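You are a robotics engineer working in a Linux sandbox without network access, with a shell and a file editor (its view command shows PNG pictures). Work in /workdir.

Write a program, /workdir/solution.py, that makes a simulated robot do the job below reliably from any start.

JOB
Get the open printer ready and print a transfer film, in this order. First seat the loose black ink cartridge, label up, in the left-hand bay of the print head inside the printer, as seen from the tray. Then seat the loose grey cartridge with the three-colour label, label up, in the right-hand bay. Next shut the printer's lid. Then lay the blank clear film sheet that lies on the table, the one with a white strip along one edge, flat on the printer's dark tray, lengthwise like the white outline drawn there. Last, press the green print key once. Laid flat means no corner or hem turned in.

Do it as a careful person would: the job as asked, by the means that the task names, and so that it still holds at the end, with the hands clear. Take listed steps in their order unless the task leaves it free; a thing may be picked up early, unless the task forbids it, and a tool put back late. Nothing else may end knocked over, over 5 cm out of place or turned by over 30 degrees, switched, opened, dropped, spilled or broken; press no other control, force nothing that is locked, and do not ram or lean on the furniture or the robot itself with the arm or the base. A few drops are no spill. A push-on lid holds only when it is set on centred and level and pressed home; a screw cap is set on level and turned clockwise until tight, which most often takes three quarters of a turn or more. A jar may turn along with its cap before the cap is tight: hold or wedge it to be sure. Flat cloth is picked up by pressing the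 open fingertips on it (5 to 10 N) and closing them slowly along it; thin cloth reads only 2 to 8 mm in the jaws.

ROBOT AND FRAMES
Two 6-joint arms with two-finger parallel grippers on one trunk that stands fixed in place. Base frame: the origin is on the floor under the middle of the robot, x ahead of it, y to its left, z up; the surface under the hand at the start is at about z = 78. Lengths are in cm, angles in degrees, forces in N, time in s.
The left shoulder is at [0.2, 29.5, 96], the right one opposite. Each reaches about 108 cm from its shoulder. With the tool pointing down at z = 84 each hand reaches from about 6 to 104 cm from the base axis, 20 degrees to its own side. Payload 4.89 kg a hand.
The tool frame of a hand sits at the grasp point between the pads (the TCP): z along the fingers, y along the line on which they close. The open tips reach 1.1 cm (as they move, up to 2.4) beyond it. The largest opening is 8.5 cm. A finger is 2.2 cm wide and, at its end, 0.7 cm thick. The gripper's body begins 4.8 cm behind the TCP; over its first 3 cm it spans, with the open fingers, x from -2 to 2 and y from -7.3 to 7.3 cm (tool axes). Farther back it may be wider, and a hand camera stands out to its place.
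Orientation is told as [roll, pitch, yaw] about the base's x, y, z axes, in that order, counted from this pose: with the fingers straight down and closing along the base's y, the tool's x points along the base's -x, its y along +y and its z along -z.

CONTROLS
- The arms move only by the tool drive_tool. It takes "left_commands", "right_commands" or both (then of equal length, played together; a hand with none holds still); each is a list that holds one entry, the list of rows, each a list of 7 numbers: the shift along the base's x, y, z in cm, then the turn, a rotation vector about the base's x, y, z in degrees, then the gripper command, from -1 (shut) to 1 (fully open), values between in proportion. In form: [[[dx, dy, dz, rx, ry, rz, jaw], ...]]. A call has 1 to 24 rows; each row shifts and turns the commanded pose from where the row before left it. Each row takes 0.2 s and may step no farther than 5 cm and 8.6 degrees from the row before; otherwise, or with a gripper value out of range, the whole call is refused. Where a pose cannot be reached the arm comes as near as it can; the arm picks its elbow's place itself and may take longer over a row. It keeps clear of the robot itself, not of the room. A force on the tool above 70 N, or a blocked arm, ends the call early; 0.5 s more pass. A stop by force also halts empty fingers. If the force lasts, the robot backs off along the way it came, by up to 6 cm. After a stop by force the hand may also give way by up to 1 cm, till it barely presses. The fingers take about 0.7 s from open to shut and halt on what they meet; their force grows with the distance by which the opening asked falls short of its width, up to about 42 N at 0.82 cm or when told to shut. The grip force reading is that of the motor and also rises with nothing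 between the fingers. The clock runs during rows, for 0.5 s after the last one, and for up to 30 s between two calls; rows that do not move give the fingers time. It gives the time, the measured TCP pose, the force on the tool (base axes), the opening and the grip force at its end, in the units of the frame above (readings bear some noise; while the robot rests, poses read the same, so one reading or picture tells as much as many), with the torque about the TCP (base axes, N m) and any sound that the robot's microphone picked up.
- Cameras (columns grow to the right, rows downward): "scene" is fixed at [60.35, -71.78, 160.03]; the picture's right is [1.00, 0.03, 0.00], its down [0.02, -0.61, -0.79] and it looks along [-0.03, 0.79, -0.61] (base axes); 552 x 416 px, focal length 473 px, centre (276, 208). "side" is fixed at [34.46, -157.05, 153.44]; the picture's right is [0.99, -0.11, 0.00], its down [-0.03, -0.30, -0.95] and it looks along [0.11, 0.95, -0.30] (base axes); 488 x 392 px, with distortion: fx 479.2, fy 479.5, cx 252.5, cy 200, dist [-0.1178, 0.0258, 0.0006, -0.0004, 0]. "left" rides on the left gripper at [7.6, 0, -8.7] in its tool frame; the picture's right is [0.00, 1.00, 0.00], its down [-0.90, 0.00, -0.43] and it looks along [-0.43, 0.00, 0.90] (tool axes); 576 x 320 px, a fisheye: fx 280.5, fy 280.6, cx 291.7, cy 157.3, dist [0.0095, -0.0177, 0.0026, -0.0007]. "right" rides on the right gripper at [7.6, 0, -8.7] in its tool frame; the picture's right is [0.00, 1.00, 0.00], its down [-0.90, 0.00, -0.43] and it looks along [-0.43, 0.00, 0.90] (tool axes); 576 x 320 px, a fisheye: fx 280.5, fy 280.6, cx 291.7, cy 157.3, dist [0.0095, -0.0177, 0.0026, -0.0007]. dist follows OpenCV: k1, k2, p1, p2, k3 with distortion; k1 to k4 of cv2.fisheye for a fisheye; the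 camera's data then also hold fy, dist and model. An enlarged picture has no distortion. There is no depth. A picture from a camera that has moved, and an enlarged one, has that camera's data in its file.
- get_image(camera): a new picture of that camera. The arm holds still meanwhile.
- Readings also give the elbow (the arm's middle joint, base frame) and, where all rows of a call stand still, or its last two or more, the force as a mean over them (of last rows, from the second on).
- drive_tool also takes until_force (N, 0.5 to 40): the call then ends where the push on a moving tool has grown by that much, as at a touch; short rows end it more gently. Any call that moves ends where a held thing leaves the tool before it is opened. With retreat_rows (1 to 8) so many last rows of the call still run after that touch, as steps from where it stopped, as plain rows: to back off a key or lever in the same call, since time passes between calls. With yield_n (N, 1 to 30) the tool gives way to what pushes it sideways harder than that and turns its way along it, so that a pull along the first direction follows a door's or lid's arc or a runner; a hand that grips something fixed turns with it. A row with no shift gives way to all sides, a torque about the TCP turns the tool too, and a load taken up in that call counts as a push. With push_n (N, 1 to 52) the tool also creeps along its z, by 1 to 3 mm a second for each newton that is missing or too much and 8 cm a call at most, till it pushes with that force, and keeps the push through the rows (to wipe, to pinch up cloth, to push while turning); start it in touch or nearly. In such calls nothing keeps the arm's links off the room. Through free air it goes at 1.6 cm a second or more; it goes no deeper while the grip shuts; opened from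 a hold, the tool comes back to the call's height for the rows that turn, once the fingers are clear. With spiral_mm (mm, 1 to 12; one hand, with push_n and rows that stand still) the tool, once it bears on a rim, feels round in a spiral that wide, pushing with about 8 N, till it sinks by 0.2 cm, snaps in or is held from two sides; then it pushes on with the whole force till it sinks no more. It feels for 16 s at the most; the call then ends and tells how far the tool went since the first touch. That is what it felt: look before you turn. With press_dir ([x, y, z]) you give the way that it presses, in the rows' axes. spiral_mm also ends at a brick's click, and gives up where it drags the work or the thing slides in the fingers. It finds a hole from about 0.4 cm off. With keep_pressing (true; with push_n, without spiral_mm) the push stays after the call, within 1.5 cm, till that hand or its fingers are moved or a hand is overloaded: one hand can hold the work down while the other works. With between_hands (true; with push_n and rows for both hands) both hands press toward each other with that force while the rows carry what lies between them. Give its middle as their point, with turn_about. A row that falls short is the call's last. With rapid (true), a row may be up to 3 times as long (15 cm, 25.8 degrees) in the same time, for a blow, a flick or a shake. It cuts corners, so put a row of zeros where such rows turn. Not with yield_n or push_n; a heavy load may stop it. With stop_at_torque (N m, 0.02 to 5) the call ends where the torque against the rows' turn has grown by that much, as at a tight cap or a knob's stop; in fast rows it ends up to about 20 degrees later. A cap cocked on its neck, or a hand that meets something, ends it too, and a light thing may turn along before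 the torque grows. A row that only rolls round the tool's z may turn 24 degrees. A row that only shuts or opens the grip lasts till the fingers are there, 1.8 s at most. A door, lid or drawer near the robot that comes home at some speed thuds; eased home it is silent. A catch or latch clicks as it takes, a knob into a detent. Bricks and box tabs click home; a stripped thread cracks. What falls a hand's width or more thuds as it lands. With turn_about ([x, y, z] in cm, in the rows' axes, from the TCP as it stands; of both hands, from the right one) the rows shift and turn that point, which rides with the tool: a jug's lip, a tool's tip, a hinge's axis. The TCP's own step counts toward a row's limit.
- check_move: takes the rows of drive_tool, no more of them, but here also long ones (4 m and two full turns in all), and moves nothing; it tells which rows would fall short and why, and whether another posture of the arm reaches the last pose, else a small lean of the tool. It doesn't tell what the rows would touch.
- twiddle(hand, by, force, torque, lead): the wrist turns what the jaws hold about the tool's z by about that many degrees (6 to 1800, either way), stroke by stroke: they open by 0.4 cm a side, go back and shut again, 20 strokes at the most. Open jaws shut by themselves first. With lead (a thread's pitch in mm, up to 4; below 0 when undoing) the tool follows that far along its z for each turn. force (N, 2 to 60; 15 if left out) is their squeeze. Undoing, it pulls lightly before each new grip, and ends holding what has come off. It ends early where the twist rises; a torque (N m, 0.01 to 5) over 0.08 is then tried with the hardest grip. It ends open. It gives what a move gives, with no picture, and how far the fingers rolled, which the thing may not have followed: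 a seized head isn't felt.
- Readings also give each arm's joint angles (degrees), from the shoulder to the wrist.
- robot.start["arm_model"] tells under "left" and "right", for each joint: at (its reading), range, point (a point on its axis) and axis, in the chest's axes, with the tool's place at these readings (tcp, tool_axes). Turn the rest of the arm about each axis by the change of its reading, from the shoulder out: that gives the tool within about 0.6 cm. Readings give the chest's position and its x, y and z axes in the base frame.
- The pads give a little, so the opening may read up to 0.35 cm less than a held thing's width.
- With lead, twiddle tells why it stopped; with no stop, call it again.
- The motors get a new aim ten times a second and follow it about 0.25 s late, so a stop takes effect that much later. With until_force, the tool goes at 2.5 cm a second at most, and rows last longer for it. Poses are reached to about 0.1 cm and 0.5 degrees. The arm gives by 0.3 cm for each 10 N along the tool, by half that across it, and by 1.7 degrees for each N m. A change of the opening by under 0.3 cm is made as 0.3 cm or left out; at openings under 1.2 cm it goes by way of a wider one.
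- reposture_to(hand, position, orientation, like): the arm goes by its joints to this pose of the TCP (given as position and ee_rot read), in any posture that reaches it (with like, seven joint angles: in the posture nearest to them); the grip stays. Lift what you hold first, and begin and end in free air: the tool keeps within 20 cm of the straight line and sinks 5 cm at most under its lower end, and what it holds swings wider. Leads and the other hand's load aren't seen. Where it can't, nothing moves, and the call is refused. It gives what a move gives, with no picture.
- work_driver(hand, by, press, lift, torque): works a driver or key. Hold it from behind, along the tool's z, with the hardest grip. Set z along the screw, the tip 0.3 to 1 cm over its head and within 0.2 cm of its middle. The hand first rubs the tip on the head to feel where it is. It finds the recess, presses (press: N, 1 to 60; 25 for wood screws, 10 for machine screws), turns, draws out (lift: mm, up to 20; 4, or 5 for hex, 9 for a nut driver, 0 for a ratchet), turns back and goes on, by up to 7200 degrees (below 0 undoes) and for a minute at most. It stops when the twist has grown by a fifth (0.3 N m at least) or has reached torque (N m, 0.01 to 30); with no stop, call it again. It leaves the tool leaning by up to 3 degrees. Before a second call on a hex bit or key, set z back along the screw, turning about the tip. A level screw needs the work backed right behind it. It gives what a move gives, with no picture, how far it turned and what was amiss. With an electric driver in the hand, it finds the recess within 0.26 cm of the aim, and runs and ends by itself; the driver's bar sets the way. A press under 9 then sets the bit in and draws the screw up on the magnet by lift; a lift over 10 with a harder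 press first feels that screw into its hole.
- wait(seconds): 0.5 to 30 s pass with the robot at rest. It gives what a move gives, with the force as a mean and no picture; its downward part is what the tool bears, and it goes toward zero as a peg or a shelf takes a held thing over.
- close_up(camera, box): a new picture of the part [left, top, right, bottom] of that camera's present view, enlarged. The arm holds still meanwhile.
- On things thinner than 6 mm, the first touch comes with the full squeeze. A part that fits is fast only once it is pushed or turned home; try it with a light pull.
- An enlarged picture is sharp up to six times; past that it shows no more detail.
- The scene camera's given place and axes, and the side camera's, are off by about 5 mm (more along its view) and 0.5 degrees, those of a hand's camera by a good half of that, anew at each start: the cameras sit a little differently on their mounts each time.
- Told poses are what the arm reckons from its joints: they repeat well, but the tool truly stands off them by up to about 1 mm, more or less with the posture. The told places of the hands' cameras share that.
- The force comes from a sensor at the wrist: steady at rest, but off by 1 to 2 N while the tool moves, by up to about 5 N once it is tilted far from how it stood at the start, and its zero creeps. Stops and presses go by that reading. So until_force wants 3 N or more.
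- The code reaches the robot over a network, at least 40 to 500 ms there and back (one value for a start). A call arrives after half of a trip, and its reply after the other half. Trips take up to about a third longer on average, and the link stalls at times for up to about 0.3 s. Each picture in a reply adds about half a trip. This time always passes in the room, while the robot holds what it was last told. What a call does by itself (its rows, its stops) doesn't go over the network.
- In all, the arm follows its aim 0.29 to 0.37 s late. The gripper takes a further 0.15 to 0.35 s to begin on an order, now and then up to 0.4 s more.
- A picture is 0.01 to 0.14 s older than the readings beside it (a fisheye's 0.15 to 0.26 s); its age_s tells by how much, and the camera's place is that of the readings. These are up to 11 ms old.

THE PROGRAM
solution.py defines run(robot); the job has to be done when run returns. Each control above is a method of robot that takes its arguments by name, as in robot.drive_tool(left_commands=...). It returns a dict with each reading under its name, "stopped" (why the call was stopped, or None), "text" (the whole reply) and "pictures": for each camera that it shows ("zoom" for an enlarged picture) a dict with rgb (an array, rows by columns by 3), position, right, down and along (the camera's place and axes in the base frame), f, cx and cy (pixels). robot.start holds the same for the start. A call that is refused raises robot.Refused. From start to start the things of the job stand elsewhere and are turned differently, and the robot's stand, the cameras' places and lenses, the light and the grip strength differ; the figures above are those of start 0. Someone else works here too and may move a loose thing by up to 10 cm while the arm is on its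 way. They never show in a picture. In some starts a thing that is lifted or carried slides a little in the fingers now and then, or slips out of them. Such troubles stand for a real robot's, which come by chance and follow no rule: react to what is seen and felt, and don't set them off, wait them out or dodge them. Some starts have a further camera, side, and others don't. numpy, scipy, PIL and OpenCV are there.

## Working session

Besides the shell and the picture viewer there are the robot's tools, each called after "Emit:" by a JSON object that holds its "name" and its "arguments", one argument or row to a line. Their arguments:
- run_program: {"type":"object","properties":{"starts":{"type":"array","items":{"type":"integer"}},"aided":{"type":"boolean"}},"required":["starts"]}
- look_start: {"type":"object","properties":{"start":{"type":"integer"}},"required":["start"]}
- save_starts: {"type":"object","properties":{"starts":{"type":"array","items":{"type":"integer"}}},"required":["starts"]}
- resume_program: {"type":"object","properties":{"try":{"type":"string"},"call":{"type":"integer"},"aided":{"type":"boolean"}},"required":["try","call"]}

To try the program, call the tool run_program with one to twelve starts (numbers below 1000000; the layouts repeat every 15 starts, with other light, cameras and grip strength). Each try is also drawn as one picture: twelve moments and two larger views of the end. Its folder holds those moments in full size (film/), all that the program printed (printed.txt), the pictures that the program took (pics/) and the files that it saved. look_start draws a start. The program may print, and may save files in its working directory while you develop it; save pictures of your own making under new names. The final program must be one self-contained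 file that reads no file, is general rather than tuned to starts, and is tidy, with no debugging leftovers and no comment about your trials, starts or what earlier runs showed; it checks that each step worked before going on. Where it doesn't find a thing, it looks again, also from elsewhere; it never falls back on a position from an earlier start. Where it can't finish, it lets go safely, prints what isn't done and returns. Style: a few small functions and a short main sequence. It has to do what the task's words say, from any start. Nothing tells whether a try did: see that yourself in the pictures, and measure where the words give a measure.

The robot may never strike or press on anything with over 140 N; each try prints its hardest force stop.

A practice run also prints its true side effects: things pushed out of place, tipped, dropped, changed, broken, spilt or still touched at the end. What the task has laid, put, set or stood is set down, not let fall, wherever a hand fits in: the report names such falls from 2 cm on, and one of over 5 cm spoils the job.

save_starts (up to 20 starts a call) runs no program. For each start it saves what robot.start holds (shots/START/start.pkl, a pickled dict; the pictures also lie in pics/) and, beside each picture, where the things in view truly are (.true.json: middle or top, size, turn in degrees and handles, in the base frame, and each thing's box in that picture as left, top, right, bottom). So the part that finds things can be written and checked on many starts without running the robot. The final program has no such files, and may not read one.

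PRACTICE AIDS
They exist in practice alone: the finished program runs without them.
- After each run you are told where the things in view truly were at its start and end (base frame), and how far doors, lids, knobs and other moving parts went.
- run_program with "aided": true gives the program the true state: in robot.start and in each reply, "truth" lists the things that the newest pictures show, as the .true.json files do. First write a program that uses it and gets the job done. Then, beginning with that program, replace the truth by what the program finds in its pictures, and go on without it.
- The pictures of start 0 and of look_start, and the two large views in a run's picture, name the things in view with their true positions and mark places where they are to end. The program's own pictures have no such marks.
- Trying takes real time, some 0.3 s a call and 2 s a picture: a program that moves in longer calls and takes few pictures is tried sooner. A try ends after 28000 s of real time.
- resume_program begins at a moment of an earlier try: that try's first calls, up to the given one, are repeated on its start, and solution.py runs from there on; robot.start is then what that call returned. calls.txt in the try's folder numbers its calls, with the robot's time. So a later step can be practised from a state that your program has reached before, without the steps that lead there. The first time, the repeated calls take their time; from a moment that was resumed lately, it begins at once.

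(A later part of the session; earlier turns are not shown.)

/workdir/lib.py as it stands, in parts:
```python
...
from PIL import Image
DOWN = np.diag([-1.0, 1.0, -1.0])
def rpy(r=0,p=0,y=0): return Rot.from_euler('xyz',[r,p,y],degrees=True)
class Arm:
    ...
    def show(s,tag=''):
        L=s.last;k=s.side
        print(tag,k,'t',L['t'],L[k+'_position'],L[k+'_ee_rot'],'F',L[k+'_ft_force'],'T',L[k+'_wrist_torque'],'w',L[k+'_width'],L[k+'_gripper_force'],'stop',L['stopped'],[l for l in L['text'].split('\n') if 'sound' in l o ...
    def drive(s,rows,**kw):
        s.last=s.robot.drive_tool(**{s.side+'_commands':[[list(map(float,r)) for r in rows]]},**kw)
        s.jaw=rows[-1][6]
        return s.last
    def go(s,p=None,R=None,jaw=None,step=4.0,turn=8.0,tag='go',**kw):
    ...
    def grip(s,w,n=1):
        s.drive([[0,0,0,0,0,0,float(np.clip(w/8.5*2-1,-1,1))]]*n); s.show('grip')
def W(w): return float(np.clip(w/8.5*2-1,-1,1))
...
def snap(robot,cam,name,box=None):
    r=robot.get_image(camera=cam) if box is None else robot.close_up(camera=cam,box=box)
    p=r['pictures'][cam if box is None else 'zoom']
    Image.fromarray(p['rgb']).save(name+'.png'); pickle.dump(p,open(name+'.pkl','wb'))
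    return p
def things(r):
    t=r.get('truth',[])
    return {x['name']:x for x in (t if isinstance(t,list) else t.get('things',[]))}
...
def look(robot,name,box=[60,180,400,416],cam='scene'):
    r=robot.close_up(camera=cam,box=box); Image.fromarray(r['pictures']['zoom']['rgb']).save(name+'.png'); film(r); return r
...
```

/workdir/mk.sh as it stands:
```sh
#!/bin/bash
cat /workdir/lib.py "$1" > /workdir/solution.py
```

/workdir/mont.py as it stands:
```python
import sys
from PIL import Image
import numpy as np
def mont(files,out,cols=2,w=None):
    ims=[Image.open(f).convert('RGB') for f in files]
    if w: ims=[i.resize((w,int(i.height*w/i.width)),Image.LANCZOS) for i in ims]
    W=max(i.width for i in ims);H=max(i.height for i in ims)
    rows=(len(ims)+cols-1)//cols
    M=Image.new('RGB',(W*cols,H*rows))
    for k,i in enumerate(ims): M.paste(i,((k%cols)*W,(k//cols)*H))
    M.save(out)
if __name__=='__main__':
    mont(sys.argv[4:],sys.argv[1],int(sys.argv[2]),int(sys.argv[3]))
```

Emit:
{"name": "run_program", "arguments": {
  "starts": [0,1,8,9],
  "aided": true
}}

```text
start 0: the program ran to its end; ended at 42 s after 20 calls; force stops 0; side effects: none; picture: runs/006_start0/film.png
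truly, at the start (base frame, cm): black ink cartridge middle [42.1, 19.0, 80.9], turned -81.0 degrees; black cartridge bay top [84.8, 13.0, 84.0], turned -90.0 degrees; colour ink cartridge middle [29.2, 29.9, 80.9], turned -144.0 degrees; colour cartridge bay top [84.8, 6.0, 84.0], turned -90.0 degrees; printer lid middle [96.0, -1.0, 101.8], turned to 105.0 degrees (shut 0.0, open 105.0); blank film middle [30.0, -1.0, 78.0], its own corners [[40.5, -15.9, 78.0], [19.5, -15.9, 78.0], [19.5, 13.8, 78.0], [40.5, 13.8, 78.0]], 100% lying open; printer tray top [63.5, -1.0, 81.5], turned -90.0 degrees; print key middle [57.0, -18.3, 83.1], slid to -0.0 (shut 0.0, open 0.2)
truly, at the end (base frame, cm): black ink cartridge middle [42.1, 19.0, 80.9], turned -81.0 degrees; black cartridge bay top [84.8, 13.0, 84.0], turned -90.0 degrees; colour ink cartridge middle [29.2, 29.9, 80.9], turned -144.0 degrees; colour cartridge bay top [84.8, 6.0, 84.0], turned -90.0 degrees; printer lid middle [96.0, -1.0, 101.8], turned to 105.0 degrees (shut 0.0, open 105.0); blank film middle [63.2, -1.0, 81.5], its own corners [[49.3, -12.8, 81.5], [47.5, 8.2, 81.5], [77.0, 10.7, 81.5], [78.9, -10.2, 81.5]], 100% lying open; printer tray top [63.5, -1.0, 81.5], turned -90.0 degrees; print key middle [57.0, -18.3, 83.1], slid to -0.0 (shut 0.0, open 0.2); printer tray middle [63.5, -1.0, 81.1], slid to 0.05 (shut 0.0, open 34.8); clean key middle [64.0, -18.3, 83.1], slid to -0.0 (shut 0.0, open 0.2); power key middle [50.0, -18.3, 83.1], slid to -0.0 (shut 0.0, open 0.2); plant spray bottle trigger middle [71.4, 27.0, 96.0], turned to -0.0 degrees (shut 0.0, open 20.0); print head middle [86.8, 9.5, 84.7], slid to 0.0 (shut 0.0, open 21.0); plant spray bottle middle [74.5, 27.0, 89.2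], turned 0.0 degrees; dryer switch middle [60.5, -35.5, 83.6], turned to -11.0 degrees (shut -11.0, open 11.0)
truly, parts that move: printer lid turns from 0 (shut) to 105 (open) degrees: 105 at the start, 105 to 105 on the way, 105 at the end; print key slides from 0 (shut) to 2 (open) mm: -0 at the start, -0 to -0 on the way, -0 at the end; power key slides from 0 (shut) to 2 (open) mm: -0 at the start, -0 to -0 on the way, -0 at the end; printer tray slides from 0 (shut) to 348 (open) mm: 0 at the start, 0 to 0.5 on the way, 0.5 at the end; clean key slides from 0 (shut) to 2 (open) mm: -0 at the start, -0 to -0 on the way, -0 at the end; print head slides from 0 (shut) to 210 (open) mm: 0 at the start, 0 to 0 on the way, 0 at the end; plant spray bottle trigger turns from 0 (shut) to 20 (open) degrees: -0 at the start, -0 to -0 on the way, -0 at the end; dryer switch turns from -11 (shut) to 11 (open) degrees: -11 at the start, -11 to -11 on the way, -11 at the end
 None []
go right t 5.6 [30.02, -0.96, 86.08] [-0.1, 0.0, -0.1] F [0.2, 0.4, -0.6] T [-0.07, 0.0, 0.0] w 8.52 0.1 stop None []
go right t 6.9 [29.92, -0.96, 79.83] [-0.1, 0.1, -0.1] F [-0.1, 0.5, 0.0] T [-0.07, -0.02, 0.0] w 8.52 0.2 stop None []
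go right t 8.7 [30.05, -0.99, 79.29] [0.0, -0.1, -0.1] F [0.1, 0.2, 2.1] T [-0.05, 0.02, 0.0] w 8.16 1.0 stop stopped in row 5 (right hand): the force on the tool changed by as much as was asked; the commanded pose now lies on the row's line, as far along as the tool got []
 right t 10.0 [30.02, -0.97, 79.17] [0.0, -0.1, -0.1] F [-0.8, -0.5, 5.0] T [-0.04, -0.01, 0.0] w 8.49 1.3 stop None []
 right t 14.9 [30.04, -1.02, 80.42] [0.1, -0.1, 0.4] F [1.1, 1.2, 5.7] T [-0.06, -0.05, -0.01] w 2.91 1.3 stop None []
   FILM {'centre': [30.0, -1.0, 78.5], 'own_corners': [[40.6, -13.1, 78.0], [19.7, -13.3, 78.0], [19.4, 11.0, 78.1], [40.4, 11.2, 78.0]], 'top_z': 81.5, 'lies_open': 0.83}
go right t 19.1 [29.97, -1.05, 96.2] [0.1, 0.0, 0.4] F [-0.2, 0.0, -0.3] T [-0.01, -0.04, -0.02] w 2.88 0.4 stop None []
   FILM {'centre': [30.0, -1.0, 90.3], 'own_corners': [[40.4, -4.1, 83.2], [19.7, -6.1, 83.6], [19.5, 2.2, 83.2], [40.2, 4.0, 83.7]], 'top_z': 97.2, 'lies_open': 0.25}
go right t 25.7 [63.61, -1.07, 96.44] [0.2, 0.1, -90.2] F [-0.2, 0.7, -0.7] T [-0.14, -0.03, -0.01] w 2.88 0.1 stop None []
   FILM {'centre': [63.6, -1.0, 90.6], 'own_corners': [[60.2, -10.9, 83.1], [58.4, 9.8, 84.3], [67.0, 8.9, 83.3], [68.8, -11.8, 84.3]], 'top_z': 97.5, 'lies_open': 0.26}
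go right t 29.6 [63.5, -0.92, 84.28] [0.1, 0.1, -90.3] F [0.0, 0.4, 0.7] T [-0.06, 0.0, 0.0] w 2.88 0.3 stop None []
   FILM {'centre': [63.4, -1.0, 83.6], 'own_corners': [[55.2, -11.4, 81.5], [55.1, 9.5, 81.5], [71.8, 9.4, 81.5], [71.4, -11.6, 81.6]], 'top_z': 88.9, 'lies_open': 0.58}
 right t 35.3 [63.5, -0.92, 84.24] [0.1, 0.1, -90.3] F [0.1, 0.3, 0.2] T [-0.05, 0.01, 0.0] w 8.4 0.4 stop None []
   FILM {'centre': [63.3, -1.0, 84.2], 'own_corners': [[52.3, -11.4, 81.5], [52.2, 9.6, 81.5], [74.3, 9.4, 81.5], [74.0, -11.6, 81.5]], 'top_z': 89.1, 'lies_open': 0.78}
go right t 37.7 [63.45, -0.93, 89.24] [0.1, 0.1, -90.3] F [-0.5, 0.3, -0.2] T [-0.04, -0.07, -0.02] w 8.4 0.1 stop None []
go right t 41.1 [58.49, -1.03, 111.51] [0.1, -0.2, 0.3] F [0.0, 0.3, -0.5] T [-0.05, 0.01, 0.0] w 8.4 0.0 stop None []
   FILM {'centre': [63.2, -1.0, 81.5], 'own_corners': [[49.3, -12.8, 81.5], [47.5, 8.2, 81.5], [77.0, 10.7, 81.5], [78.9, -10.2, 81.5]], 'top_z': 81.6, 'lies_open': 1.0}

start 1: the program ran to its end; ended at 41 s after 20 calls; force stops 0; side effects: none; picture: runs/006_start1/film.png
truly, at the start (base frame, cm): black ink cartridge middle [39.4, 27.3, 80.9], turned -1.0 degrees; black cartridge bay top [84.8, 13.0, 84.0], turned -90.0 degrees; colour ink cartridge middle [30.7, 26.3, 80.9], turned -120.0 degrees; colour cartridge bay top [84.8, 6.0, 84.0], turned -90.0 degrees; printer lid middle [96.0, -1.0, 101.8], turned to 105.0 degrees (shut 0.0, open 105.0); blank film middle [30.0, -1.0, 78.0], its own corners [[40.5, -15.9, 78.0], [19.5, -15.9, 78.0], [19.5, 13.8, 78.0], [40.5, 13.8, 78.0]], 100% lying open; printer tray top [63.5, -1.0, 81.5], turned -90.0 degrees; print key middle [57.0, -18.3, 83.1], slid to -0.0 (shut 0.0, open 0.2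); plant spray bottle trigger middle [71.4, 27.0, 96.0], turned to -0.0 degrees (shut 0.0, open 20.0); power key middle [50.0, -18.3, 83.1], slid to -0.0 (shut 0.0, open 0.2); clean key middle [64.0, -18.3, 83.1], slid to -0.0 (shut 0.0, open 0.2)
truly, at the end (base frame, cm): black ink cartridge middle [39.4, 27.3, 80.9], turned -1.0 degrees; black cartridge bay top [84.8, 13.0, 84.0], turned -90.0 degrees; colour ink cartridge middle [30.7, 26.3, 80.9], turned -120.0 degrees; colour cartridge bay top [84.8, 6.0, 84.0], turned -90.0 degrees; printer lid middle [96.0, -1.0, 101.8], turned to 105.0 degrees (shut 0.0, open 105.0); blank film middle [63.7, -0.4, 81.8], its own corners [[48.4, -10.2, 81.5], [49.5, 10.8, 81.5], [78.9, 9.3, 81.5], [77.8, -11.7, 82.3]], 100% lying open; printer tray top [63.5, -1.0, 81.5], turned -90.0 degrees; print key middle [57.0, -18.3, 83.1], slid to -0.0 (shut 0.0, open 0.2); printer tray middle [63.5, -1.0, 81.1], slid to 0.01 (shut 0.0, open 34.8); clean key middle [64.0, -18.3, 83.1], slid to -0.0 (shut 0.0, open 0.2); power key middle [50.0, -18.3, 83.1], slid to -0.0 (shut 0.0, open 0.2); plant spray bottle trigger middle [71.4, 27.0, 96.0], turned to -0.0 degrees (shut 0.0, open 20.0); print head middle [86.8, 9.5, 84.7], slid to 0.0 (shut 0.0, open 21.0); plant spray bottle middle [74.5, 27.0, 89.2], turned 0.0 degrees; dryer switch middle [60.5, -35.5, 83.6], turned to -11.0 degrees (shut -11.0, open 11.0)
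truly, parts that move: printer lid turns from 0 (shut) to 105 (open) degrees: 105 at the start, 105 to 105 on the way, 105 at the end; print key slides from 0 (shut) to 2 (open) mm: -0 at the start, -0 to -0 on the way, -0 at the end; plant spray bottle trigger turns from 0 (shut) to 20 (open) degrees: -0 at the start, -0 to -0 on the way, -0 at the end; power key slides from 0 (shut) to 2 (open) mm: -0 at the start, -0 to -0 on the way, -0 at the end; clean key slides from 0 (shut) to 2 (open) mm: -0 at the start, -0 to -0 on the way, -0 at the end; printer tray slides from 0 (shut) to 348 (open) mm: 0 at the start, 0 to 0.1 on the way, 0.1 at the end; print head slides from 0 (shut) to 210 (open) mm: 0 at the start, 0 to 0 on the way, 0 at the end; dryer switch turns from -11 (shut) to 11 (open) degrees: -11 at the start, -11 to -11 on the way, -11 at the end
ight t 5.4 [29.94, -1.01, 86.0] [0.0, 0.2, 89.9] F [0.1, 0.4, 0.6] T [-0.06, 0.03, 0.01] w 8.52 0.0 stop None []
go right t 6.8 [30.0, -0.94, 79.94] [0.3, -0.3, 90.3] F [-0.2, 0.0, 0.2] T [-0.01, -0.04, 0.02] w 8.52 0.1 stop None []
go right t 8.7 [30.11, -0.93, 79.19] [0.1, -0.3, 90.3] F [0.2, -0.4, 3.2] T [-0.07, -0.05, 0.0] w 8.48 1.1 stop stopped in row 5 (right hand): the force on the tool changed by as much as was asked; the commanded pose now lies on the row's line, as far along as the tool got []
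 right t 10.7 [30.09, -1.0, 79.28] [0.1, -0.3, 90.3] F [0.3, 0.4, 2.8] T [-0.08, 0.02, 0.01] w 8.16 1.5 stop None []
 right t 14.5 [30.07, -0.95, 80.42] [0.1, -0.5, 90.3] F [-1.4, 1.0, 6.0] T [-0.01, 0.0, 0.01] w 2.96 1.5 stop None []
   FILM {'centre': [29.8, -0.9, 78.9], 'own_corners': [[38.5, -15.3, 78.0], [20.7, -15.0, 78.0], [20.9, 13.4, 78.1], [39.1, 13.1, 78.0]], 'top_z': 81.5, 'lies_open': 0.81}
go right t 19.0 [30.03, -0.99, 96.15] [0.0, -0.4, 90.3] F [-0.4, 0.1, -0.3] T [-0.01, -0.02, 0.01] w 2.92 0.4 stop None []
   FILM {'centre': [29.6, 0.0, 92.0], 'own_corners': [[36.8, -12.0, 83.0], [21.4, -11.0, 82.7], [22.9, 15.1, 94.5], [37.3, 14.3, 94.2]], 'top_z': 100.8, 'lies_open': 0.56}
go right t 26.0 [63.59, -0.98, 96.65] [-0.1, -0.2, 0.0] F [-0.4, 0.2, -0.4] T [-0.04, -0.05, 0.0] w 2.92 0.6 stop None []
   FILM {'centre': [64.9, -0.6, 92.5], 'own_corners': [[53.1, -7.5, 82.9], [55.6, 8.0, 81.8], [79.9, 5.5, 96.8], [78.4, -9.0, 95.9]], 'top_z': 102.4, 'lies_open': 0.54}
go right t 30.3 [63.48, -1.01, 84.2] [-0.1, -0.2, -0.4] F [-0.3, 0.4, 1.9] T [-0.09, -0.03, 0.01] w 2.96 1.0 stop None []
   FILM {'centre': [63.7, -0.5, 82.3], 'own_corners': [[49.2, -10.2, 81.6], [49.6, 9.7, 81.5], [78.4, 9.2, 81.7], [77.1, -11.5, 81.7]], 'top_z': 84.5, 'lies_open': 0.91}
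 right t 34.6 [63.48, -1.02, 84.14] [-0.1, -0.2, -0.5] F [-0.6, 0.5, -0.1] T [-0.08, -0.07, 0.01] w 8.43 0.1 stop None []
   FILM {'centre': [63.7, -0.4, 81.8], 'own_corners': [[48.4, -10.2, 81.5], [49.5, 10.8, 81.5], [78.9, 9.3, 81.5], [77.8, -11.7, 82.3]], 'top_z': 83.2, 'lies_open': 1.0}
go right t 37.3 [63.46, -1.04, 89.13] [-0.1, -0.2, -0.5] F [-0.5, 0.9, -0.3] T [-0.13, -0.08, 0.0] w 8.43 0.1 stop None []
go right t 39.5 [58.54, -0.98, 111.48] [0.2, 0.1, 0.1] F [0.5, 0.4, -0.4] T [-0.03, 0.07, 0.01] w 8.43 0.1 stop None []
   FILM {'centre': [63.7, -0.4, 81.8], 'own_corners': [[48.4, -10.2, 81.5], [49.5, 10.8, 81.5], [78.9, 9.3, 81.5], [77.8, -11.7, 82.3]], 'top_z': 83.2, 'lies_open': 1.0}

start 8: the program ran to its end; ended at 40 s after 20 calls; force stops 0; side effects: none; picture: runs/006_start8/film.png
truly, at the start (base frame, cm): black ink cartridge middle [41.5, 28.3, 80.9], turned -84.0 degrees; black cartridge bay top [84.8, 13.0, 84.0], turned -90.0 degrees; colour ink cartridge middle [34.5, 36.3, 80.9], turned -95.0 degrees; colour cartridge bay top [84.8, 6.0, 84.0], turned -90.0 degrees; printer lid middle [96.0, -1.0, 101.8], turned to 105.0 degrees (shut 0.0, open 105.0); blank film middle [30.0, -1.0, 78.0], its own corners [[40.5, -15.8, 78.0], [19.5, -15.8, 78.0], [19.5, 13.8, 78.0], [40.5, 13.8, 78.0]], 100% lying open; printer tray top [63.5, -1.0, 81.5], turned -90.0 degrees; print key middle [57.0, -18.2, 83.1], slid to -0.0 (shut 0.0, open 0.2); plant spray bottle trigger middle [71.4, 27.0, 96.0], turned to -0.0 degrees (shut 0.0, open 20.0); lamp arm middle [90.3, 38.7, 122.6], turned to 0.0 degrees (shut 0.0, open 80.0); round brush middle [74.3, 35.8, 88.9], turned -17.0 degrees; flat brush middle [73.0, 40.8, 89.0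], turned -158.0 degrees
truly, at the end (base frame, cm): black ink cartridge middle [41.5, 28.3, 80.9], turned -84.0 degrees; black cartridge bay top [84.8, 13.0, 84.0], turned -90.0 degrees; colour ink cartridge middle [34.5, 36.3, 80.9], turned -95.0 degrees; colour cartridge bay top [84.8, 6.0, 84.0], turned -90.0 degrees; printer lid middle [96.0, -1.0, 101.8], turned to 105.0 degrees (shut 0.0, open 105.0); blank film middle [62.3, -0.1, 81.6], its own corners [[47.6, -10.8, 81.5], [47.3, 10.2, 81.9], [77.0, 10.6, 81.5], [77.3, -10.4, 81.6]], 100% lying open; printer tray top [63.5, -1.0, 81.5], turned -90.0 degrees; print key middle [57.0, -18.2, 83.1], slid to -0.0 (shut 0.0, open 0.2); printer tray middle [63.5, -1.0, 81.1], slid to 0.0 (shut 0.0, open 34.8); clean key middle [64.0, -18.2, 83.1], slid to -0.0 (shut 0.0, open 0.2); power key middle [50.0, -18.2, 83.1], slid to -0.0 (shut 0.0, open 0.2); plant spray bottle trigger middle [71.4, 27.0, 96.0], turned to -0.0 degrees (shut 0.0, open 20.0); print head middle [86.8, 9.5, 84.7], slid to 0.0 (shut 0.0, open 21.0); plant spray bottle middle [74.5, 27.0, 89.2], turned 0.0 degrees; dryer switch middle [60.5, -35.5, 83.6], turned to -11.0 degrees (shut -11.0, open 11.0)
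truly, parts that move: printer lid turns from 0 (shut) to 105 (open) degrees: 105 at the start, 105 to 105 on the way, 105 at the end; print key slides from 0 (shut) to 2 (open) mm: -0 at the start, -0 to -0 on the way, -0 at the end; plant spray bottle trigger turns from 0 (shut) to 20 (open) degrees: -0 at the start, -0 to -0 on the way, -0 at the end; lamp arm turns from 0 (shut) to 80 (open) degrees: 0 at the start, 0 to 0 on the way, 0 at the end; power key slides from 0 (shut) to 2 (open) mm: -0 at the start, -0 to -0 on the way, -0 at the end; printer tray slides from 0 (shut) to 348 (open) mm: 0 at the start, 0 to 0 on the way, 0 at the end; clean key slides from 0 (shut) to 2 (open) mm: -0 at the start, -0 to -0 on the way, -0 at the end; print head slides from 0 (shut) to 210 (open) mm: 0 at the start, 0 to 0 on the way, 0 at the end
 t 5.3 [30.0, -1.1, 86.04] [0.0, 0.1, -0.1] F [-0.1, -0.5, 0.2] T [0.08, -0.03, 0.0] w 8.51 0.0 stop None []
go right t 6.6 [30.02, -0.95, 79.85] [0.0, -0.2, -0.1] F [-0.1, -0.1, 0.5] T [0.03, -0.03, 0.0] w 8.51 0.0 stop None []
go right t 8.3 [30.03, -0.94, 79.29] [0.0, -0.3, -0.1] F [-0.3, -0.3, 3.9] T [-0.02, -0.05, -0.01] w 8.21 1.8 stop stopped in row 5 (right hand): the force on the tool changed by as much as was asked; the commanded pose now lies on the row's line, as far along as the tool got []
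 right t 9.7 [30.02, -0.96, 79.18] [0.0, -0.3, -0.1] F [-0.8, -0.3, 5.6] T [-0.06, -0.03, 0.0] w 8.49 1.7 stop None []
 right t 14.8 [30.1, -0.95, 80.48] [0.1, -0.1, 0.0] F [-0.6, 1.1, 5.7] T [0.03, 0.0, -0.01] w 1.96 1.3 stop None []
   FILM {'centre': [30.1, -1.1, 78.5], 'own_corners': [[40.5, -12.7, 78.0], [19.7, -12.8, 78.0], [19.5, 10.5, 78.1], [40.5, 10.6, 78.0]], 'top_z': 81.5, 'lies_open': 0.8}
go right t 18.9 [30.02, -1.01, 96.28] [0.0, -0.1, 0.0] F [-0.2, -0.3, -0.4] T [0.04, -0.03, -0.01] w 1.91 0.7 stop None []
   FILM {'centre': [30.0, -1.0, 90.3], 'own_corners': [[40.5, -3.7, 83.2], [19.6, -4.2, 83.2], [19.6, 1.4, 83.3], [40.4, 2.2, 83.4]], 'top_z': 97.6, 'lies_open': 0.17}
go right t 25.2 [63.62, -1.02, 96.51] [0.2, -0.2, -89.7] F [-0.2, -0.1, 0.1] T [0.01, -0.04, 0.0] w 1.91 0.7 stop None []
   FILM {'centre': [63.6, -0.9, 90.6], 'own_corners': [[60.6, -10.7, 82.8], [60.2, 10.1, 84.0], [65.9, 9.2, 83.5], [67.5, -11.5, 83.9]], 'top_z': 97.8, 'lies_open': 0.19}
go right t 29.1 [63.48, -0.97, 84.21] [-0.2, -0.3, -89.7] F [-0.2, 0.0, 1.2] T [0.0, 0.0, 0.0] w 1.91 0.3 stop None []
   FILM {'centre': [63.2, -0.6, 83.5], 'own_corners': [[53.7, -10.0, 81.5], [56.4, 10.8, 81.5], [70.0, 10.2, 81.5], [71.6, -10.7, 81.6]], 'top_z': 89.1, 'lies_open': 0.55}
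 right t 33.2 [63.48, -0.99, 84.13] [-0.3, -0.3, -89.7] F [-0.2, -0.1, 0.7] T [0.03, -0.03, 0.02] w 8.39 0.4 stop None []
   FILM {'centre': [63.1, -0.7, 84.1], 'own_corners': [[51.2, -10.6, 81.5], [52.8, 10.4, 81.5], [73.0, 10.3, 81.5], [74.8, -10.6, 81.5]], 'top_z': 89.7, 'lies_open': 0.77}
go right t 35.5 [63.52, -1.01, 89.15] [-0.2, -0.3, -89.7] F [-0.1, -0.3, -0.2] T [0.05, -0.01, -0.01] w 8.39 0.1 stop None []
go right t 38.8 [58.44, -0.98, 111.54] [0.0, 0.2, 0.0] F [-0.4, 0.0, 0.0] T [0.01, -0.06, 0.0] w 8.39 0.0 stop None []
   FILM {'centre': [62.3, -0.1, 81.6], 'own_corners': [[47.6, -10.8, 81.5], [47.3, 10.2, 81.9], [77.0, 10.6, 81.5], [77.3, -10.4, 81.6]], 'top_z': 82.3, 'lies_open': 1.0}

start 9: the program ran to its end; ended at 39 s after 20 calls; force stops 0; side effects: none; picture: runs/006_start9/film.png
truly, at the start (base frame, cm): black ink cartridge middle [38.9, 30.7, 80.9], turned 93.0 degrees; black cartridge bay top [84.8, 13.0, 84.0], turned -90.0 degrees; colour ink cartridge middle [36.9, 22.9, 80.9], turned -158.0 degrees; colour cartridge bay top [84.8, 6.0, 84.0], turned -90.0 degrees; printer lid middle [96.0, -1.0, 101.8], turned to 105.0 degrees (shut 0.0, open 105.0); blank film middle [30.0, -1.0, 78.0], its own corners [[40.5, -15.8, 78.0], [19.5, -15.8, 78.0], [19.5, 13.8, 78.0], [40.5, 13.8, 78.0]], 100% lying open; printer tray top [63.5, -1.0, 81.5], turned -90.0 degrees; print key middle [57.0, -18.2, 83.1], slid to -0.0 (shut 0.0, open 0.2)
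truly, at the end (base frame, cm): black ink cartridge middle [38.9, 30.7, 80.9], turned 93.0 degrees; black cartridge bay top [84.8, 13.0, 84.0], turned -90.0 degrees; colour ink cartridge middle [36.9, 22.9, 80.9], turned -158.0 degrees; colour cartridge bay top [84.8, 6.0, 84.0], turned -90.0 degrees; printer lid middle [96.0, -1.0, 101.8], turned to 105.0 degrees (shut 0.0, open 105.0); blank film middle [63.6, -1.5, 81.9], its own corners [[49.1, -12.0, 81.7], [48.9, 9.0, 81.5], [78.3, 8.9, 81.5], [78.0, -12.1, 81.5]], 100% lying open; printer tray top [63.5, -1.0, 81.5], turned -90.0 degrees; print key middle [57.0, -18.2, 83.1], slid to -0.0 (shut 0.0, open 0.2); printer tray middle [63.5, -1.0, 81.1], slid to 0.0 (shut 0.0, open 34.8); clean key middle [64.0, -18.2, 83.1], slid to -0.0 (shut 0.0, open 0.2); power key middle [50.0, -18.2, 83.1], slid to -0.0 (shut 0.0, open 0.2); plant spray bottle trigger middle [71.4, 27.0, 96.0], turned to -0.0 degrees (shut 0.0, open 20.0); print head middle [86.8, 9.5, 84.7], slid to 0.0 (shut 0.0, open 21.0); plant spray bottle middle [74.5, 27.0, 89.2], turned 0.0 degrees; dryer switch middle [60.5, -35.5, 83.6], turned to -11.0 degrees (shut -11.0, open 11.0)
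truly, parts that move: printer lid turns from 0 (shut) to 105 (open) degrees: 105 at the start, 105 to 105 on the way, 105 at the end; print key slides from 0 (shut) to 2 (open) mm: -0 at the start, -0 to -0 on the way, -0 at the end; power key slides from 0 (shut) to 2 (open) mm: -0 at the start, -0 to -0 on the way, -0 at the end; printer tray slides from 0 (shut) to 348 (open) mm: 0 at the start, 0 to 0 on the way, 0 at the end; clean key slides from 0 (shut) to 2 (open) mm: -0 at the start, -0 to -0 on the way, -0 at the end; print head slides from 0 (shut) to 210 (open) mm: 0 at the start, 0 to 0 on the way, 0 at the end; plant spray bottle trigger turns from 0 (shut) to 20 (open) degrees: -0 at the start, -0 to -0 on the way, -0 at the end; dryer switch turns from -11 (shut) to 11 (open) degrees: -11 at the start, -11 to -11 on the way, -11 at the end
t t 5.5 [29.95, -1.02, 86.04] [-0.1, 0.1, 90.2] F [-0.8, -0.1, 0.1] T [0.01, -0.12, 0.0] w 8.52 0.1 stop None []
go right t 6.7 [30.07, -0.98, 79.92] [0.3, 0.1, 89.6] F [-0.9, 0.2, 0.8] T [-0.05, -0.13, 0.01] w 8.52 0.1 stop None []
go right t 8.6 [30.07, -0.96, 79.3] [0.0, -0.1, 89.6] F [-0.9, -0.2, 0.1] T [0.02, -0.13, -0.02] w 8.36 0.1 stop stopped in row 6 (right hand): the force on the tool changed by as much as was asked; the commanded pose now lies on the row's line, as far along as the tool got []
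 right t 9.8 [30.08, -0.97, 79.21] [0.0, -0.1, 89.6] F [-1.1, -0.8, 5.1] T [0.02, -0.11, -0.01] w 8.48 1.8 stop None []
 right t 14.9 [30.04, -0.92, 80.53] [-0.1, -0.4, 89.6] F [0.2, 0.0, 5.9] T [-0.04, -0.03, -0.02] w 1.92 1.9 stop None []
   FILM {'centre': [30.0, -1.0, 79.0], 'own_corners': [[39.0, -14.8, 78.0], [21.4, -15.1, 78.0], [20.5, 12.8, 78.2], [39.0, 13.0, 78.1]], 'top_z': 81.7, 'lies_open': 0.77}
go right t 19.0 [30.02, -0.97, 96.26] [0.2, 0.1, 89.6] F [-1.0, -0.1, -0.8] T [0.0, -0.14, -0.04] w 1.92 0.3 stop None []
   FILM {'centre': [30.0, -1.0, 92.6], 'own_corners': [[35.6, -15.4, 88.5], [23.3, -15.3, 89.1], [23.9, 12.9, 87.4], [36.6, 12.9, 88.0]], 'top_z': 97.5, 'lies_open': 0.55}
go right t 25.3 [63.62, -0.99, 96.51] [-0.1, -0.3, 0.0] F [-1.2, 0.7, 0.0] T [-0.11, -0.18, 0.0] w 1.92 0.2 stop None []
   FILM {'centre': [63.7, -0.9, 92.8], 'own_corners': [[49.2, -7.0, 88.8], [49.9, 5.4, 87.9], [78.1, 5.4, 88.8], [77.5, -7.2, 88.1]], 'top_z': 97.6, 'lies_open': 0.54}
go right t 29.2 [63.51, -0.98, 84.17] [-0.1, -0.4, 0.1] F [-0.8, 0.4, 1.6] T [-0.08, -0.13, 0.0] w 1.92 0.7 stop None []
   FILM {'centre': [63.5, -1.2, 82.8], 'own_corners': [[50.0, -10.8, 81.6], [49.7, 7.9, 81.5], [77.7, 8.1, 81.6], [76.6, -11.0, 81.9]], 'top_z': 85.9, 'lies_open': 0.79}
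 right t 33.3 [63.5, -0.99, 84.12] [-0.1, -0.4, 0.1] F [-1.0, 0.1, 0.3] T [-0.03, -0.14, 0.0] w 8.48 0.2 stop None []
   FILM {'centre': [63.6, -1.5, 81.9], 'own_corners': [[49.1, -12.0, 81.7], [48.9, 9.0, 81.5], [78.3, 8.9, 81.5], [78.0, -12.1, 81.5]], 'top_z': 83.7, 'lies_open': 1.0}
go right t 35.6 [63.43, -0.98, 89.17] [-0.1, -0.4, 0.1] F [-0.7, 0.0, -0.4] T [-0.01, -0.14, -0.04] w 8.48 0.0 stop None []
go right t 37.7 [58.54, -0.96, 111.47] [0.3, 0.1, 0.1] F [-0.7, 0.1, 0.3] T [-0.03, -0.12, -0.02] w 8.48 0.0 stop None []
   FILM {'centre': [63.6, -1.5, 81.9], 'own_corners': [[49.1, -12.0, 81.7], [48.9, 9.0, 81.5], [78.3, 8.9, 81.5], [78.0, -12.1, 81.5]], 'top_z': 83.7, 'lies_open': 1.0}
```

```bash
cd /workdir; grep -hE "FILM|===" runs/006_start*/printed.txt | cut -c1-220
```

```text
=== yaw0 0 3.0
   FILM {'centre': [30.0, -1.0, 78.5], 'own_corners': [[40.6, -13.1, 78.0], [19.7, -13.3, 78.0], [19.4, 11.0, 78.1], [40.4, 11.2, 78.0]], 'top_z': 81.5, 'lies_open': 0.83}
   FILM {'centre': [30.0, -1.0, 90.3], 'own_corners': [[40.4, -4.1, 83.2], [19.7, -6.1, 83.6], [19.5, 2.2, 83.2], [40.2, 4.0, 83.7]], 'top_z': 97.2, 'lies_open': 0.25}
   FILM {'centre': [63.6, -1.0, 90.6], 'own_corners': [[60.2, -10.9, 83.1], [58.4, 9.8, 84.3], [67.0, 8.9, 83.3], [68.8, -11.8, 84.3]], 'top_z': 97.5, 'lies_open': 0.26}
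   FILM {'centre': [63.4, -1.0, 83.6], 'own_corners': [[55.2, -11.4, 81.5], [55.1, 9.5, 81.5], [71.8, 9.4, 81.5], [71.4, -11.6, 81.6]], 'top_z': 88.9, 'lies_open': 0.58}
   FILM {'centre': [63.3, -1.0, 84.2], 'own_corners': [[52.3, -11.4, 81.5], [52.2, 9.6, 81.5], [74.3, 9.4, 81.5], [74.0, -11.6, 81.5]], 'top_z': 89.1, 'lies_open': 0.78}
   FILM {'centre': [63.2, -1.0, 81.5], 'own_corners': [[49.3, -12.8, 81.5], [47.5, 8.2, 81.5], [77.0, 10.7, 81.5], [78.9, -10.2, 81.5]], 'top_z': 81.6, 'lies_open': 1.0}
=== yaw0 90 3.0
   FILM {'centre': [29.8, -0.9, 78.9], 'own_corners': [[38.5, -15.3, 78.0], [20.7, -15.0, 78.0], [20.9, 13.4, 78.1], [39.1, 13.1, 78.0]], 'top_z': 81.5, 'lies_open': 0.81}
   FILM {'centre': [29.6, 0.0, 92.0], 'own_corners': [[36.8, -12.0, 83.0], [21.4, -11.0, 82.7], [22.9, 15.1, 94.5], [37.3, 14.3, 94.2]], 'top_z': 100.8, 'lies_open': 0.56}
   FILM {'centre': [64.9, -0.6, 92.5], 'own_corners': [[53.1, -7.5, 82.9], [55.6, 8.0, 81.8], [79.9, 5.5, 96.8], [78.4, -9.0, 95.9]], 'top_z': 102.4, 'lies_open': 0.54}
   FILM {'centre': [63.7, -0.5, 82.3], 'own_corners': [[49.2, -10.2, 81.6], [49.6, 9.7, 81.5], [78.4, 9.2, 81.7], [77.1, -11.5, 81.7]], 'top_z': 84.5, 'lies_open': 0.91}
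   FILM {'centre': [63.7, -0.4, 81.8], 'own_corners': [[48.4, -10.2, 81.5], [49.5, 10.8, 81.5], [78.9, 9.3, 81.5], [77.8, -11.7, 82.3]], 'top_z': 83.2, 'lies_open': 1.0}
   FILM {'centre': [63.7, -0.4, 81.8], 'own_corners': [[48.4, -10.2, 81.5], [49.5, 10.8, 81.5], [78.9, 9.3, 81.5], [77.8, -11.7, 82.3]], 'top_z': 83.2, 'lies_open': 1.0}
=== yaw0 0 2.0
   FILM {'centre': [30.1, -1.1, 78.5], 'own_corners': [[40.5, -12.7, 78.0], [19.7, -12.8, 78.0], [19.5, 10.5, 78.1], [40.5, 10.6, 78.0]], 'top_z': 81.5, 'lies_open': 0.8}
   FILM {'centre': [30.0, -1.0, 90.3], 'own_corners': [[40.5, -3.7, 83.2], [19.6, -4.2, 83.2], [19.6, 1.4, 83.3], [40.4, 2.2, 83.4]], 'top_z': 97.6, 'lies_open': 0.17}
   FILM {'centre': [63.6, -0.9, 90.6], 'own_corners': [[60.6, -10.7, 82.8], [60.2, 10.1, 84.0], [65.9, 9.2, 83.5], [67.5, -11.5, 83.9]], 'top_z': 97.8, 'lies_open': 0.19}
   FILM {'centre': [63.2, -0.6, 83.5], 'own_corners': [[53.7, -10.0, 81.5], [56.4, 10.8, 81.5], [70.0, 10.2, 81.5], [71.6, -10.7, 81.6]], 'top_z': 89.1, 'lies_open': 0.55}
   FILM {'centre': [63.1, -0.7, 84.1], 'own_corners': [[51.2, -10.6, 81.5], [52.8, 10.4, 81.5], [73.0, 10.3, 81.5], [74.8, -10.6, 81.5]], 'top_z': 89.7, 'lies_open': 0.77}
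   FILM {'centre': [62.3, -0.1, 81.6], 'own_corners': [[47.6, -10.8, 81.5], [47.3, 10.2, 81.9], [77.0, 10.6, 81.5], [77.3, -10.4, 81.6]], 'top_z': 82.3, 'lies_open': 1.0}
=== yaw0 90 2.0
   FILM {'centre': [30.0, -1.0, 79.0], 'own_corners': [[39.0, -14.8, 78.0], [21.4, -15.1, 78.0], [20.5, 12.8, 78.2], [39.0, 13.0, 78.1]], 'top_z': 81.7, 'lies_open': 0.77}
   FILM {'centre': [30.0, -1.0, 92.6], 'own_corners': [[35.6, -15.4, 88.5], [23.3, -15.3, 89.1], [23.9, 12.9, 87.4], [36.6, 12.9, 88.0]], 'top_z': 97.5, 'lies_open': 0.55}
   FILM {'centre': [63.7, -0.9, 92.8], 'own_corners': [[49.2, -7.0, 88.8], [49.9, 5.4, 87.9], [78.1, 5.4, 88.8], [77.5, -7.2, 88.1]], 'top_z': 97.6, 'lies_open': 0.54}
   FILM {'centre': [63.5, -1.2, 82.8], 'own_corners': [[50.0, -10.8, 81.6], [49.7, 7.9, 81.5], [77.7, 8.1, 81.6], [76.6, -11.0, 81.9]], 'top_z': 85.9, 'lies_open': 0.79}
   FILM {'centre': [63.6, -1.5, 81.9], 'own_corners': [[49.1, -12.0, 81.7], [48.9, 9.0, 81.5], [78.3, 8.9, 81.5], [78.0, -12.1, 81.5]], 'top_z': 83.7, 'lies_open': 1.0}
   FILM {'centre': [63.6, -1.5, 81.9], 'own_corners': [[49.1, -12.0, 81.7], [48.9, 9.0, 81.5], [78.3, 8.9, 81.5], [78.0, -12.1, 81.5]], 'top_z': 83.7, 'lies_open': 1.0}
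```

```bash
cd /workdir; python3 - <<'E'
s=open('lib.py').read()
s=s.replace("DOWN = np.diag","import builtins\ndef print(*a): \n    with open('log.txt','a') as f: builtins.print(*a,file=f)\nDOWN = np.diag")
s=s.replace("'stop',L['stopped'],[l for l in L['text'].split('\\n') if 'sound' in l or 'note' in l])","'stop',(L['stopped'] or '')[:60],[l for l in L['text'].split('\\n') if not l.startswith(('left','right','chest','t:','stopped','truth'))])")
open('lib.py','w').write(s)
E
cat > e6.py <<'E'
def tell(r,*names):
    for k,t in things(r).items():
        if any(n in k for n in names): print('    ',k,{a:t[a] for a in t if a in('centre','yaw','tilt','now')})
def run(robot):
    T=things(robot.start)
    R=Arm(robot,'right'); L=Arm(robot,'left')
    R.go([30,-35,125],rpy())
    for name in ('black','colour'):
        c=T[name+' ink cartridge']; b=np.array(T[name+' cartridge bay']['top'])
        p=np.array(c['centre']); th=(c['yaw']+90+180)%360-180
        L.go(p+[0,0,12],rpy(0,0,th),jaw=W(5.5))
        L.go([p[0],p[1],84.1],rpy(0,0,th),step=2)
        L.grip(0,2)
        snap(robot,'left',name+'1')
        L.go(L.pos+[0,0,6],step=2)
        L.go([55,b[1],92],rpy(),step=3)
        L.go([70,b[1],100],rpy(),step=3)
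        L.go([b[0],b[1],100],rpy(),step=3)
        L.go([b[0],b[1],91],rpy(),step=2)
        L.go([b[0],b[1],91],rpy(),step=2)
        snap(robot,'left',name+'2')
        tell(look(robot,name+'s2',[330,170,470,300]),name+' ink')
        L.go([b[0],b[1],86],rpy(),step=0.3,until_force=6)
        tell(look(robot,name+'s3',[330,170,470,300]),name+' ink')
        L.drive([[0,0,0,0,0,0,-1]]*5,push_n=20); L.show('push')
        tell(look(robot,name+'s4',[330,170,470,300]),name+' ink')
        L.grip(4.2,2)
        L.go([b[0],b[1],102],rpy(),step=2)
        snap(robot,'left',name+'5')
        L.go([60,b[1],102],rpy(),step=4)
    L.go([72,5,115],rpy(0,-60,0),jaw=1)
    snap(robot,'left','l1')
    L.go([80,-1,108],rpy(0,-80,0),jaw=1)
    snap(robot,'left','l2')
    snap(robot,'scene','l3',[440,150,552,300])
    snap(robot,'side','l4',[330,160,420,260])
E
./mk.sh e6.py
```

```text
(no output)
```

Emit:
{"name": "run_program", "arguments": {
  "starts": [0],
  "aided": true
}}

```text
start 0: the program ran to its end; ended at 73 s after 47 calls; force stops 0; side effects: none; picture: runs/007_start0/film.png
truly, at the start (base frame, cm): black ink cartridge middle [42.1, 19.0, 80.9], turned -81.0 degrees; black cartridge bay top [84.8, 13.0, 84.0], turned -90.0 degrees; colour ink cartridge middle [29.2, 29.9, 80.9], turned -144.0 degrees; colour cartridge bay top [84.8, 6.0, 84.0], turned -90.0 degrees; printer lid middle [96.0, -1.0, 101.8], turned to 105.0 degrees (shut 0.0, open 105.0); blank film middle [30.0, -1.0, 78.0], its own corners [[40.5, -15.9, 78.0], [19.5, -15.9, 78.0], [19.5, 13.8, 78.0], [40.5, 13.8, 78.0]], 100% lying open; printer tray top [63.5, -1.0, 81.5], turned -90.0 degrees; print key middle [57.0, -18.3, 83.1], slid to -0.0 (shut 0.0,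 open 0.2)
truly, at the end (base frame, cm): black ink cartridge middle [84.8, 13.0, 86.9], turned -90.0 degrees; colour ink cartridge middle [84.9, 6.0, 86.9], turned -90.0 degrees; colour cartridge bay top [84.8, 5.9, 84.0], turned -90.0 degrees; printer lid middle [96.0, -1.0, 101.8], turned to 105.0 degrees (shut 0.0, open 105.0); blank film middle [30.0, -1.0, 78.0], its own corners [[40.5, -15.9, 78.0], [19.5, -15.9, 78.0], [19.5, 13.8, 78.0], [40.5, 13.8, 78.0]], 100% lying open; printer tray top [63.5, -1.0, 81.5], turned -90.0 degrees; print key middle [57.0, -18.3, 83.1], slid to -0.0 (shut 0.0, open 0.2); print head middle [86.8, 9.4, 84.7], slid to 0.05 (shut 0.0, open 21.0); smeared film middle [106.2, -3.0, 93.0], its own corners [[116.7, -17.9, 93.1], [95.7, -17.9, 93.0], [95.7, 11.8, 93.0], [116.7, 11.8, 93.0]], 100% lying open; printer tray middle [63.5, -1.0, 81.1], slid to 0.0 (shut 0.0, open 34.8); clean key middle [64.0, -18.3, 83.1], slid to -0.0 (shut 0.0, open 0.2); plant spray bottle middle [74.5, 27.0, 89.2], turned 0.0 degrees; power key middle [50.0, -18.3, 83.1], slid to -0.0 (shut 0.0, open 0.2); round brush middle [74.3, 35.8, 88.9], turned -17.0 degrees; lamp arm middle [90.3, 38.7, 122.6], turned to 0.0 degrees (shut 0.0, open 80.0)
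truly, parts that move: printer lid turns from 0 (shut) to 105 (open) degrees: 105 at the start, 105 to 105 on the way, 105 at the end; print key slides from 0 (shut) to 2 (open) mm: -0 at the start, -0 to -0 on the way, -0 at the end; plant spray bottle trigger turns from 0 (shut) to 20 (open) degrees: -0 at the start, -0 to -0 on the way, -0 at the end; printer tray slides from 0 (shut) to 348 (open) mm: 0 at the start, 0 to 0 on the way, 0 at the end; power key slides from 0 (shut) to 2 (open) mm: -0 at the start, -0 to -0 on the way, -0 at the end; print head slides from 0 (shut) to 210 (open) mm: 0 at the start, 0 to 0.5 on the way, 0.5 at the end; clean key slides from 0 (shut) to 2 (open) mm: -0 at the start, -0 to -0 on the way, -0 at the end; lamp switch turns from -11 (shut) to 11 (open) degrees: 11 at the start, 11 to 11 on the way, 11 at the end
```

```bash
cd /workdir/runs/007_start0; cut -c1-230 log.txt;  python3 ../../mont.py ../../v/m1.png 3 560 black1.png black2.png colour5.png blacks2.png blacks4.png colours4.png l1.png l2.png l3.png l4.png
```

```text
go right t 2.2 [29.93, -34.91, 124.96] [0.2, 0.0, -0.1] F [-0.4, 0.2, -0.2] T [-0.03, -0.03, -0.02] w 8.52 0.1 stop  []
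go left t 5.3 [42.06, 19.02, 92.88] [0.0, 0.2, 9.0] F [-0.2, 0.0, 0.7] T [0.0, -0.05, 0.01] w 5.52 0.1 stop  []
go left t 7.2 [42.15, 19.0, 84.08] [0.0, 0.0, 9.0] F [-0.3, -0.4, 1.1] T [0.05, -0.04, 0.02] w 5.52 0.0 stop  []
grip left t 9.3 [42.14, 19.01, 84.09] [-0.1, 0.0, 9.0] F [-0.4, -0.5, 1.5] T [0.06, -0.04, 0.01] w 2.61 41.7 stop  []
go left t 11.2 [42.09, 19.01, 90.05] [0.0, 0.0, 9.0] F [-0.2, -0.2, -0.9] T [0.03, -0.02, -0.02] w 2.61 42.0 stop  []
go left t 13.2 [55.02, 13.02, 92.02] [0.1, 0.0, 0.0] F [-0.6, 0.1, -0.5] T [-0.03, -0.07, 0.0] w 2.61 42.5 stop  []
go left t 15.3 [69.98, 13.01, 100.0] [0.1, 0.0, 0.0] F [-0.6, -0.4, 0.0] T [0.06, -0.09, 0.0] w 2.61 41.7 stop  []
go left t 17.3 [84.83, 13.0, 100.05] [-0.3, -0.3, 0.0] F [-0.6, 0.0, 0.1] T [0.0, -0.09, 0.01] w 2.61 41.2 stop  []
go left t 19.2 [84.8, 13.0, 90.94] [0.3, 0.0, 0.0] F [-0.5, 0.3, 0.5] T [-0.04, -0.07, 0.01] w 2.61 42.1 stop  []
go left t 20.4 [84.78, 13.05, 91.03] [-0.2, 0.0, 0.0] F [-0.4, 0.1, 0.5] T [-0.01, -0.05, 0.01] w 2.61 41.5 stop  []
   FILM {'centre': [30.0, -1.0, 78.0], 'own_corners': [[40.5, -15.9, 78.0], [19.5, -15.9, 78.0], [19.5, 13.8, 78.0], [40.5, 13.8, 78.0]], 'top_z': 78.1, 'lies_open': 1.0}
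     black ink cartridge {'centre': [84.8, 13.0, 87.9], 'yaw': -90.0, 'tilt': 0}
go left t 23.4 [84.78, 13.02, 90.07] [-0.2, 0.0, 0.0] F [-0.5, -0.3, 1.8] T [0.04, -0.08, 0.01] w 2.61 41.7 stop stopped in row 6 (left hand): the force on the tool changed  []
   FILM {'centre': [30.0, -1.0, 78.0], 'own_corners': [[40.5, -15.9, 78.0], [19.5, -15.9, 78.0], [19.5, 13.8, 78.0], [40.5, 13.8, 78.0]], 'top_z': 78.1, 'lies_open': 1.0}
     black ink cartridge {'centre': [84.8, 13.0, 86.9], 'yaw': -90.0, 'tilt': 0}
push left t 25.8 [84.79, 12.99, 90.06] [-0.3, -0.1, 0.0] F [-2.8, 0.1, 20.3] T [0.1, 0.16, 0.01] w 2.61 41.2 stop  []
   FILM {'centre': [30.0, -1.0, 78.0], 'own_corners': [[40.5, -15.9, 78.0], [19.5, -15.9, 78.0], [19.5, 13.8, 78.0], [40.5, 13.8, 78.0]], 'top_z': 78.1, 'lies_open': 1.0}
     black ink cartridge {'centre': [84.8, 13.0, 86.9], 'yaw': -90.0, 'tilt': 0}
grip left t 28.4 [84.8, 13.01, 89.96] [-0.2, 0.0, 0.0] F [-0.1, -0.5, 0.9] T [0.08, 0.0, 0.01] w 4.17 0.0 stop  []
go left t 30.7 [84.76, 12.97, 100.98] [-0.2, -0.1, 0.0] F [-0.5, -0.5, 0.4] T [0.07, -0.06, -0.02] w 4.17 0.1 stop  []
go left t 33.6 [59.96, 12.97, 102.06] [0.3, -0.1, 0.0] F [0.1, 0.2, 0.5] T [-0.02, 0.02, -0.01] w 4.17 0.1 stop  []
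go left t 36.5 [29.2, 29.9, 92.87] [0.0, 0.2, -54.0] F [-0.7, -0.2, 0.5] T [0.06, -0.09, 0.0] w 5.49 0.0 stop  []
go left t 38.5 [29.15, 29.9, 84.14] [-0.1, 0.4, -54.0] F [0.1, -0.1, 0.9] T [0.02, 0.01, 0.02] w 5.49 0.1 stop  []
grip left t 40.6 [29.14, 29.9, 84.15] [-0.1, 0.4, -54.0] F [-0.1, -0.2, 1.2] T [0.03, 0.01, 0.01] w 2.61 42.5 stop  []
go left t 42.6 [29.18, 29.89, 90.12] [-0.1, 0.4, -54.0] F [-0.1, -0.7, -0.6] T [0.1, 0.0, -0.01] w 2.61 41.9 stop  []
go left t 46.0 [55.03, 6.03, 92.01] [0.0, -0.4, 0.0] F [-0.1, 0.0, -0.3] T [-0.01, -0.01, -0.01] w 2.61 42.0 stop  []
go left t 48.2 [69.9, 5.98, 100.04] [-0.1, 0.0, 0.0] F [-0.7, -0.4, -0.6] T [0.04, -0.1, 0.01] w 2.61 41.4 stop  []
go left t 50.1 [84.89, 5.96, 99.98] [0.0, 0.1, 0.0] F [-0.2, -0.3, 0.0] T [0.03, -0.04, 0.0] w 2.61 41.8 stop  []
go left t 52.0 [84.74, 6.01, 91.02] [0.0, 0.1, 0.0] F [-0.2, -0.3, 0.3] T [0.04, -0.03, 0.01] w 2.61 41.7 stop  []
go left t 53.1 [84.84, 6.02, 90.97] [0.0, 0.1, 0.0] F [0.1, -0.4, 0.3] T [0.06, 0.01, 0.01] w 2.61 42.0 stop  []
   FILM {'centre': [30.0, -1.0, 78.0], 'own_corners': [[40.5, -15.9, 78.0], [19.5, -15.9, 78.0], [19.5, 13.8, 78.0], [40.5, 13.8, 78.0]], 'top_z': 78.1, 'lies_open': 1.0}
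     colour ink cartridge {'centre': [84.9, 6.0, 87.7], 'yaw': -90.0, 'tilt': 0}
go left t 56.0 [84.83, 6.02, 90.12] [0.0, 0.1, 0.0] F [0.0, -0.6, 1.6] T [0.07, 0.04, 0.02] w 2.61 41.9 stop stopped in row 6 (left hand): the force on the tool changed  []
   FILM {'centre': [30.0, -1.0, 78.0], 'own_corners': [[40.5, -15.9, 78.0], [19.5, -15.9, 78.0], [19.5, 13.8, 78.0], [40.5, 13.8, 78.0]], 'top_z': 78.1, 'lies_open': 1.0}
     colour ink cartridge {'centre': [84.9, 6.0, 86.9], 'yaw': -90.0, 'tilt': 0}
push left t 58.4 [84.84, 6.01, 90.1] [-0.1, 0.1, 0.0] F [-1.7, -0.3, 19.5] T [0.13, 0.26, 0.02] w 2.61 41.8 stop  []
   FILM {'centre': [30.0, -1.0, 78.0], 'own_corners': [[40.5, -15.9, 78.0], [19.5, -15.9, 78.0], [19.5, 13.8, 78.0], [40.5, 13.8, 78.0]], 'top_z': 78.1, 'lies_open': 1.0}
     colour ink cartridge {'centre': [84.9, 6.0, 86.9], 'yaw': -90.0, 'tilt': 0}
grip left t 61.5 [84.85, 6.0, 90.12] [0.0, 0.1, 0.0] F [-0.5, -0.6, 0.2] T [0.08, -0.06, 0.02] w 4.17 0.0 stop  []
go left t 63.6 [84.71, 6.08, 100.85] [-0.1, -0.1, 0.0] F [-0.4, 0.2, 0.0] T [-0.02, -0.06, -0.01] w 4.17 0.2 stop  []
go left t 66.4 [60.01, 5.97, 102.02] [0.3, -0.4, 0.0] F [-0.1, -0.7, 0.9] T [0.12, -0.01, 0.0] w 4.17 0.0 stop  []
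go left t 68.9 [72.09, 4.98, 115.01] [0.0, -59.6, -0.2] F [0.8, 1.9, -1.2] T [-0.13, -0.23, -0.29] w 8.52 0.1 stop  []
go left t 71.2 [79.91, -1.0, 108.04] [-1.1, -79.8, 1.1] F [0.2, 2.2, -1.8] T [-0.06, -0.43, -0.37] w 8.52 0.0 stop  []
```

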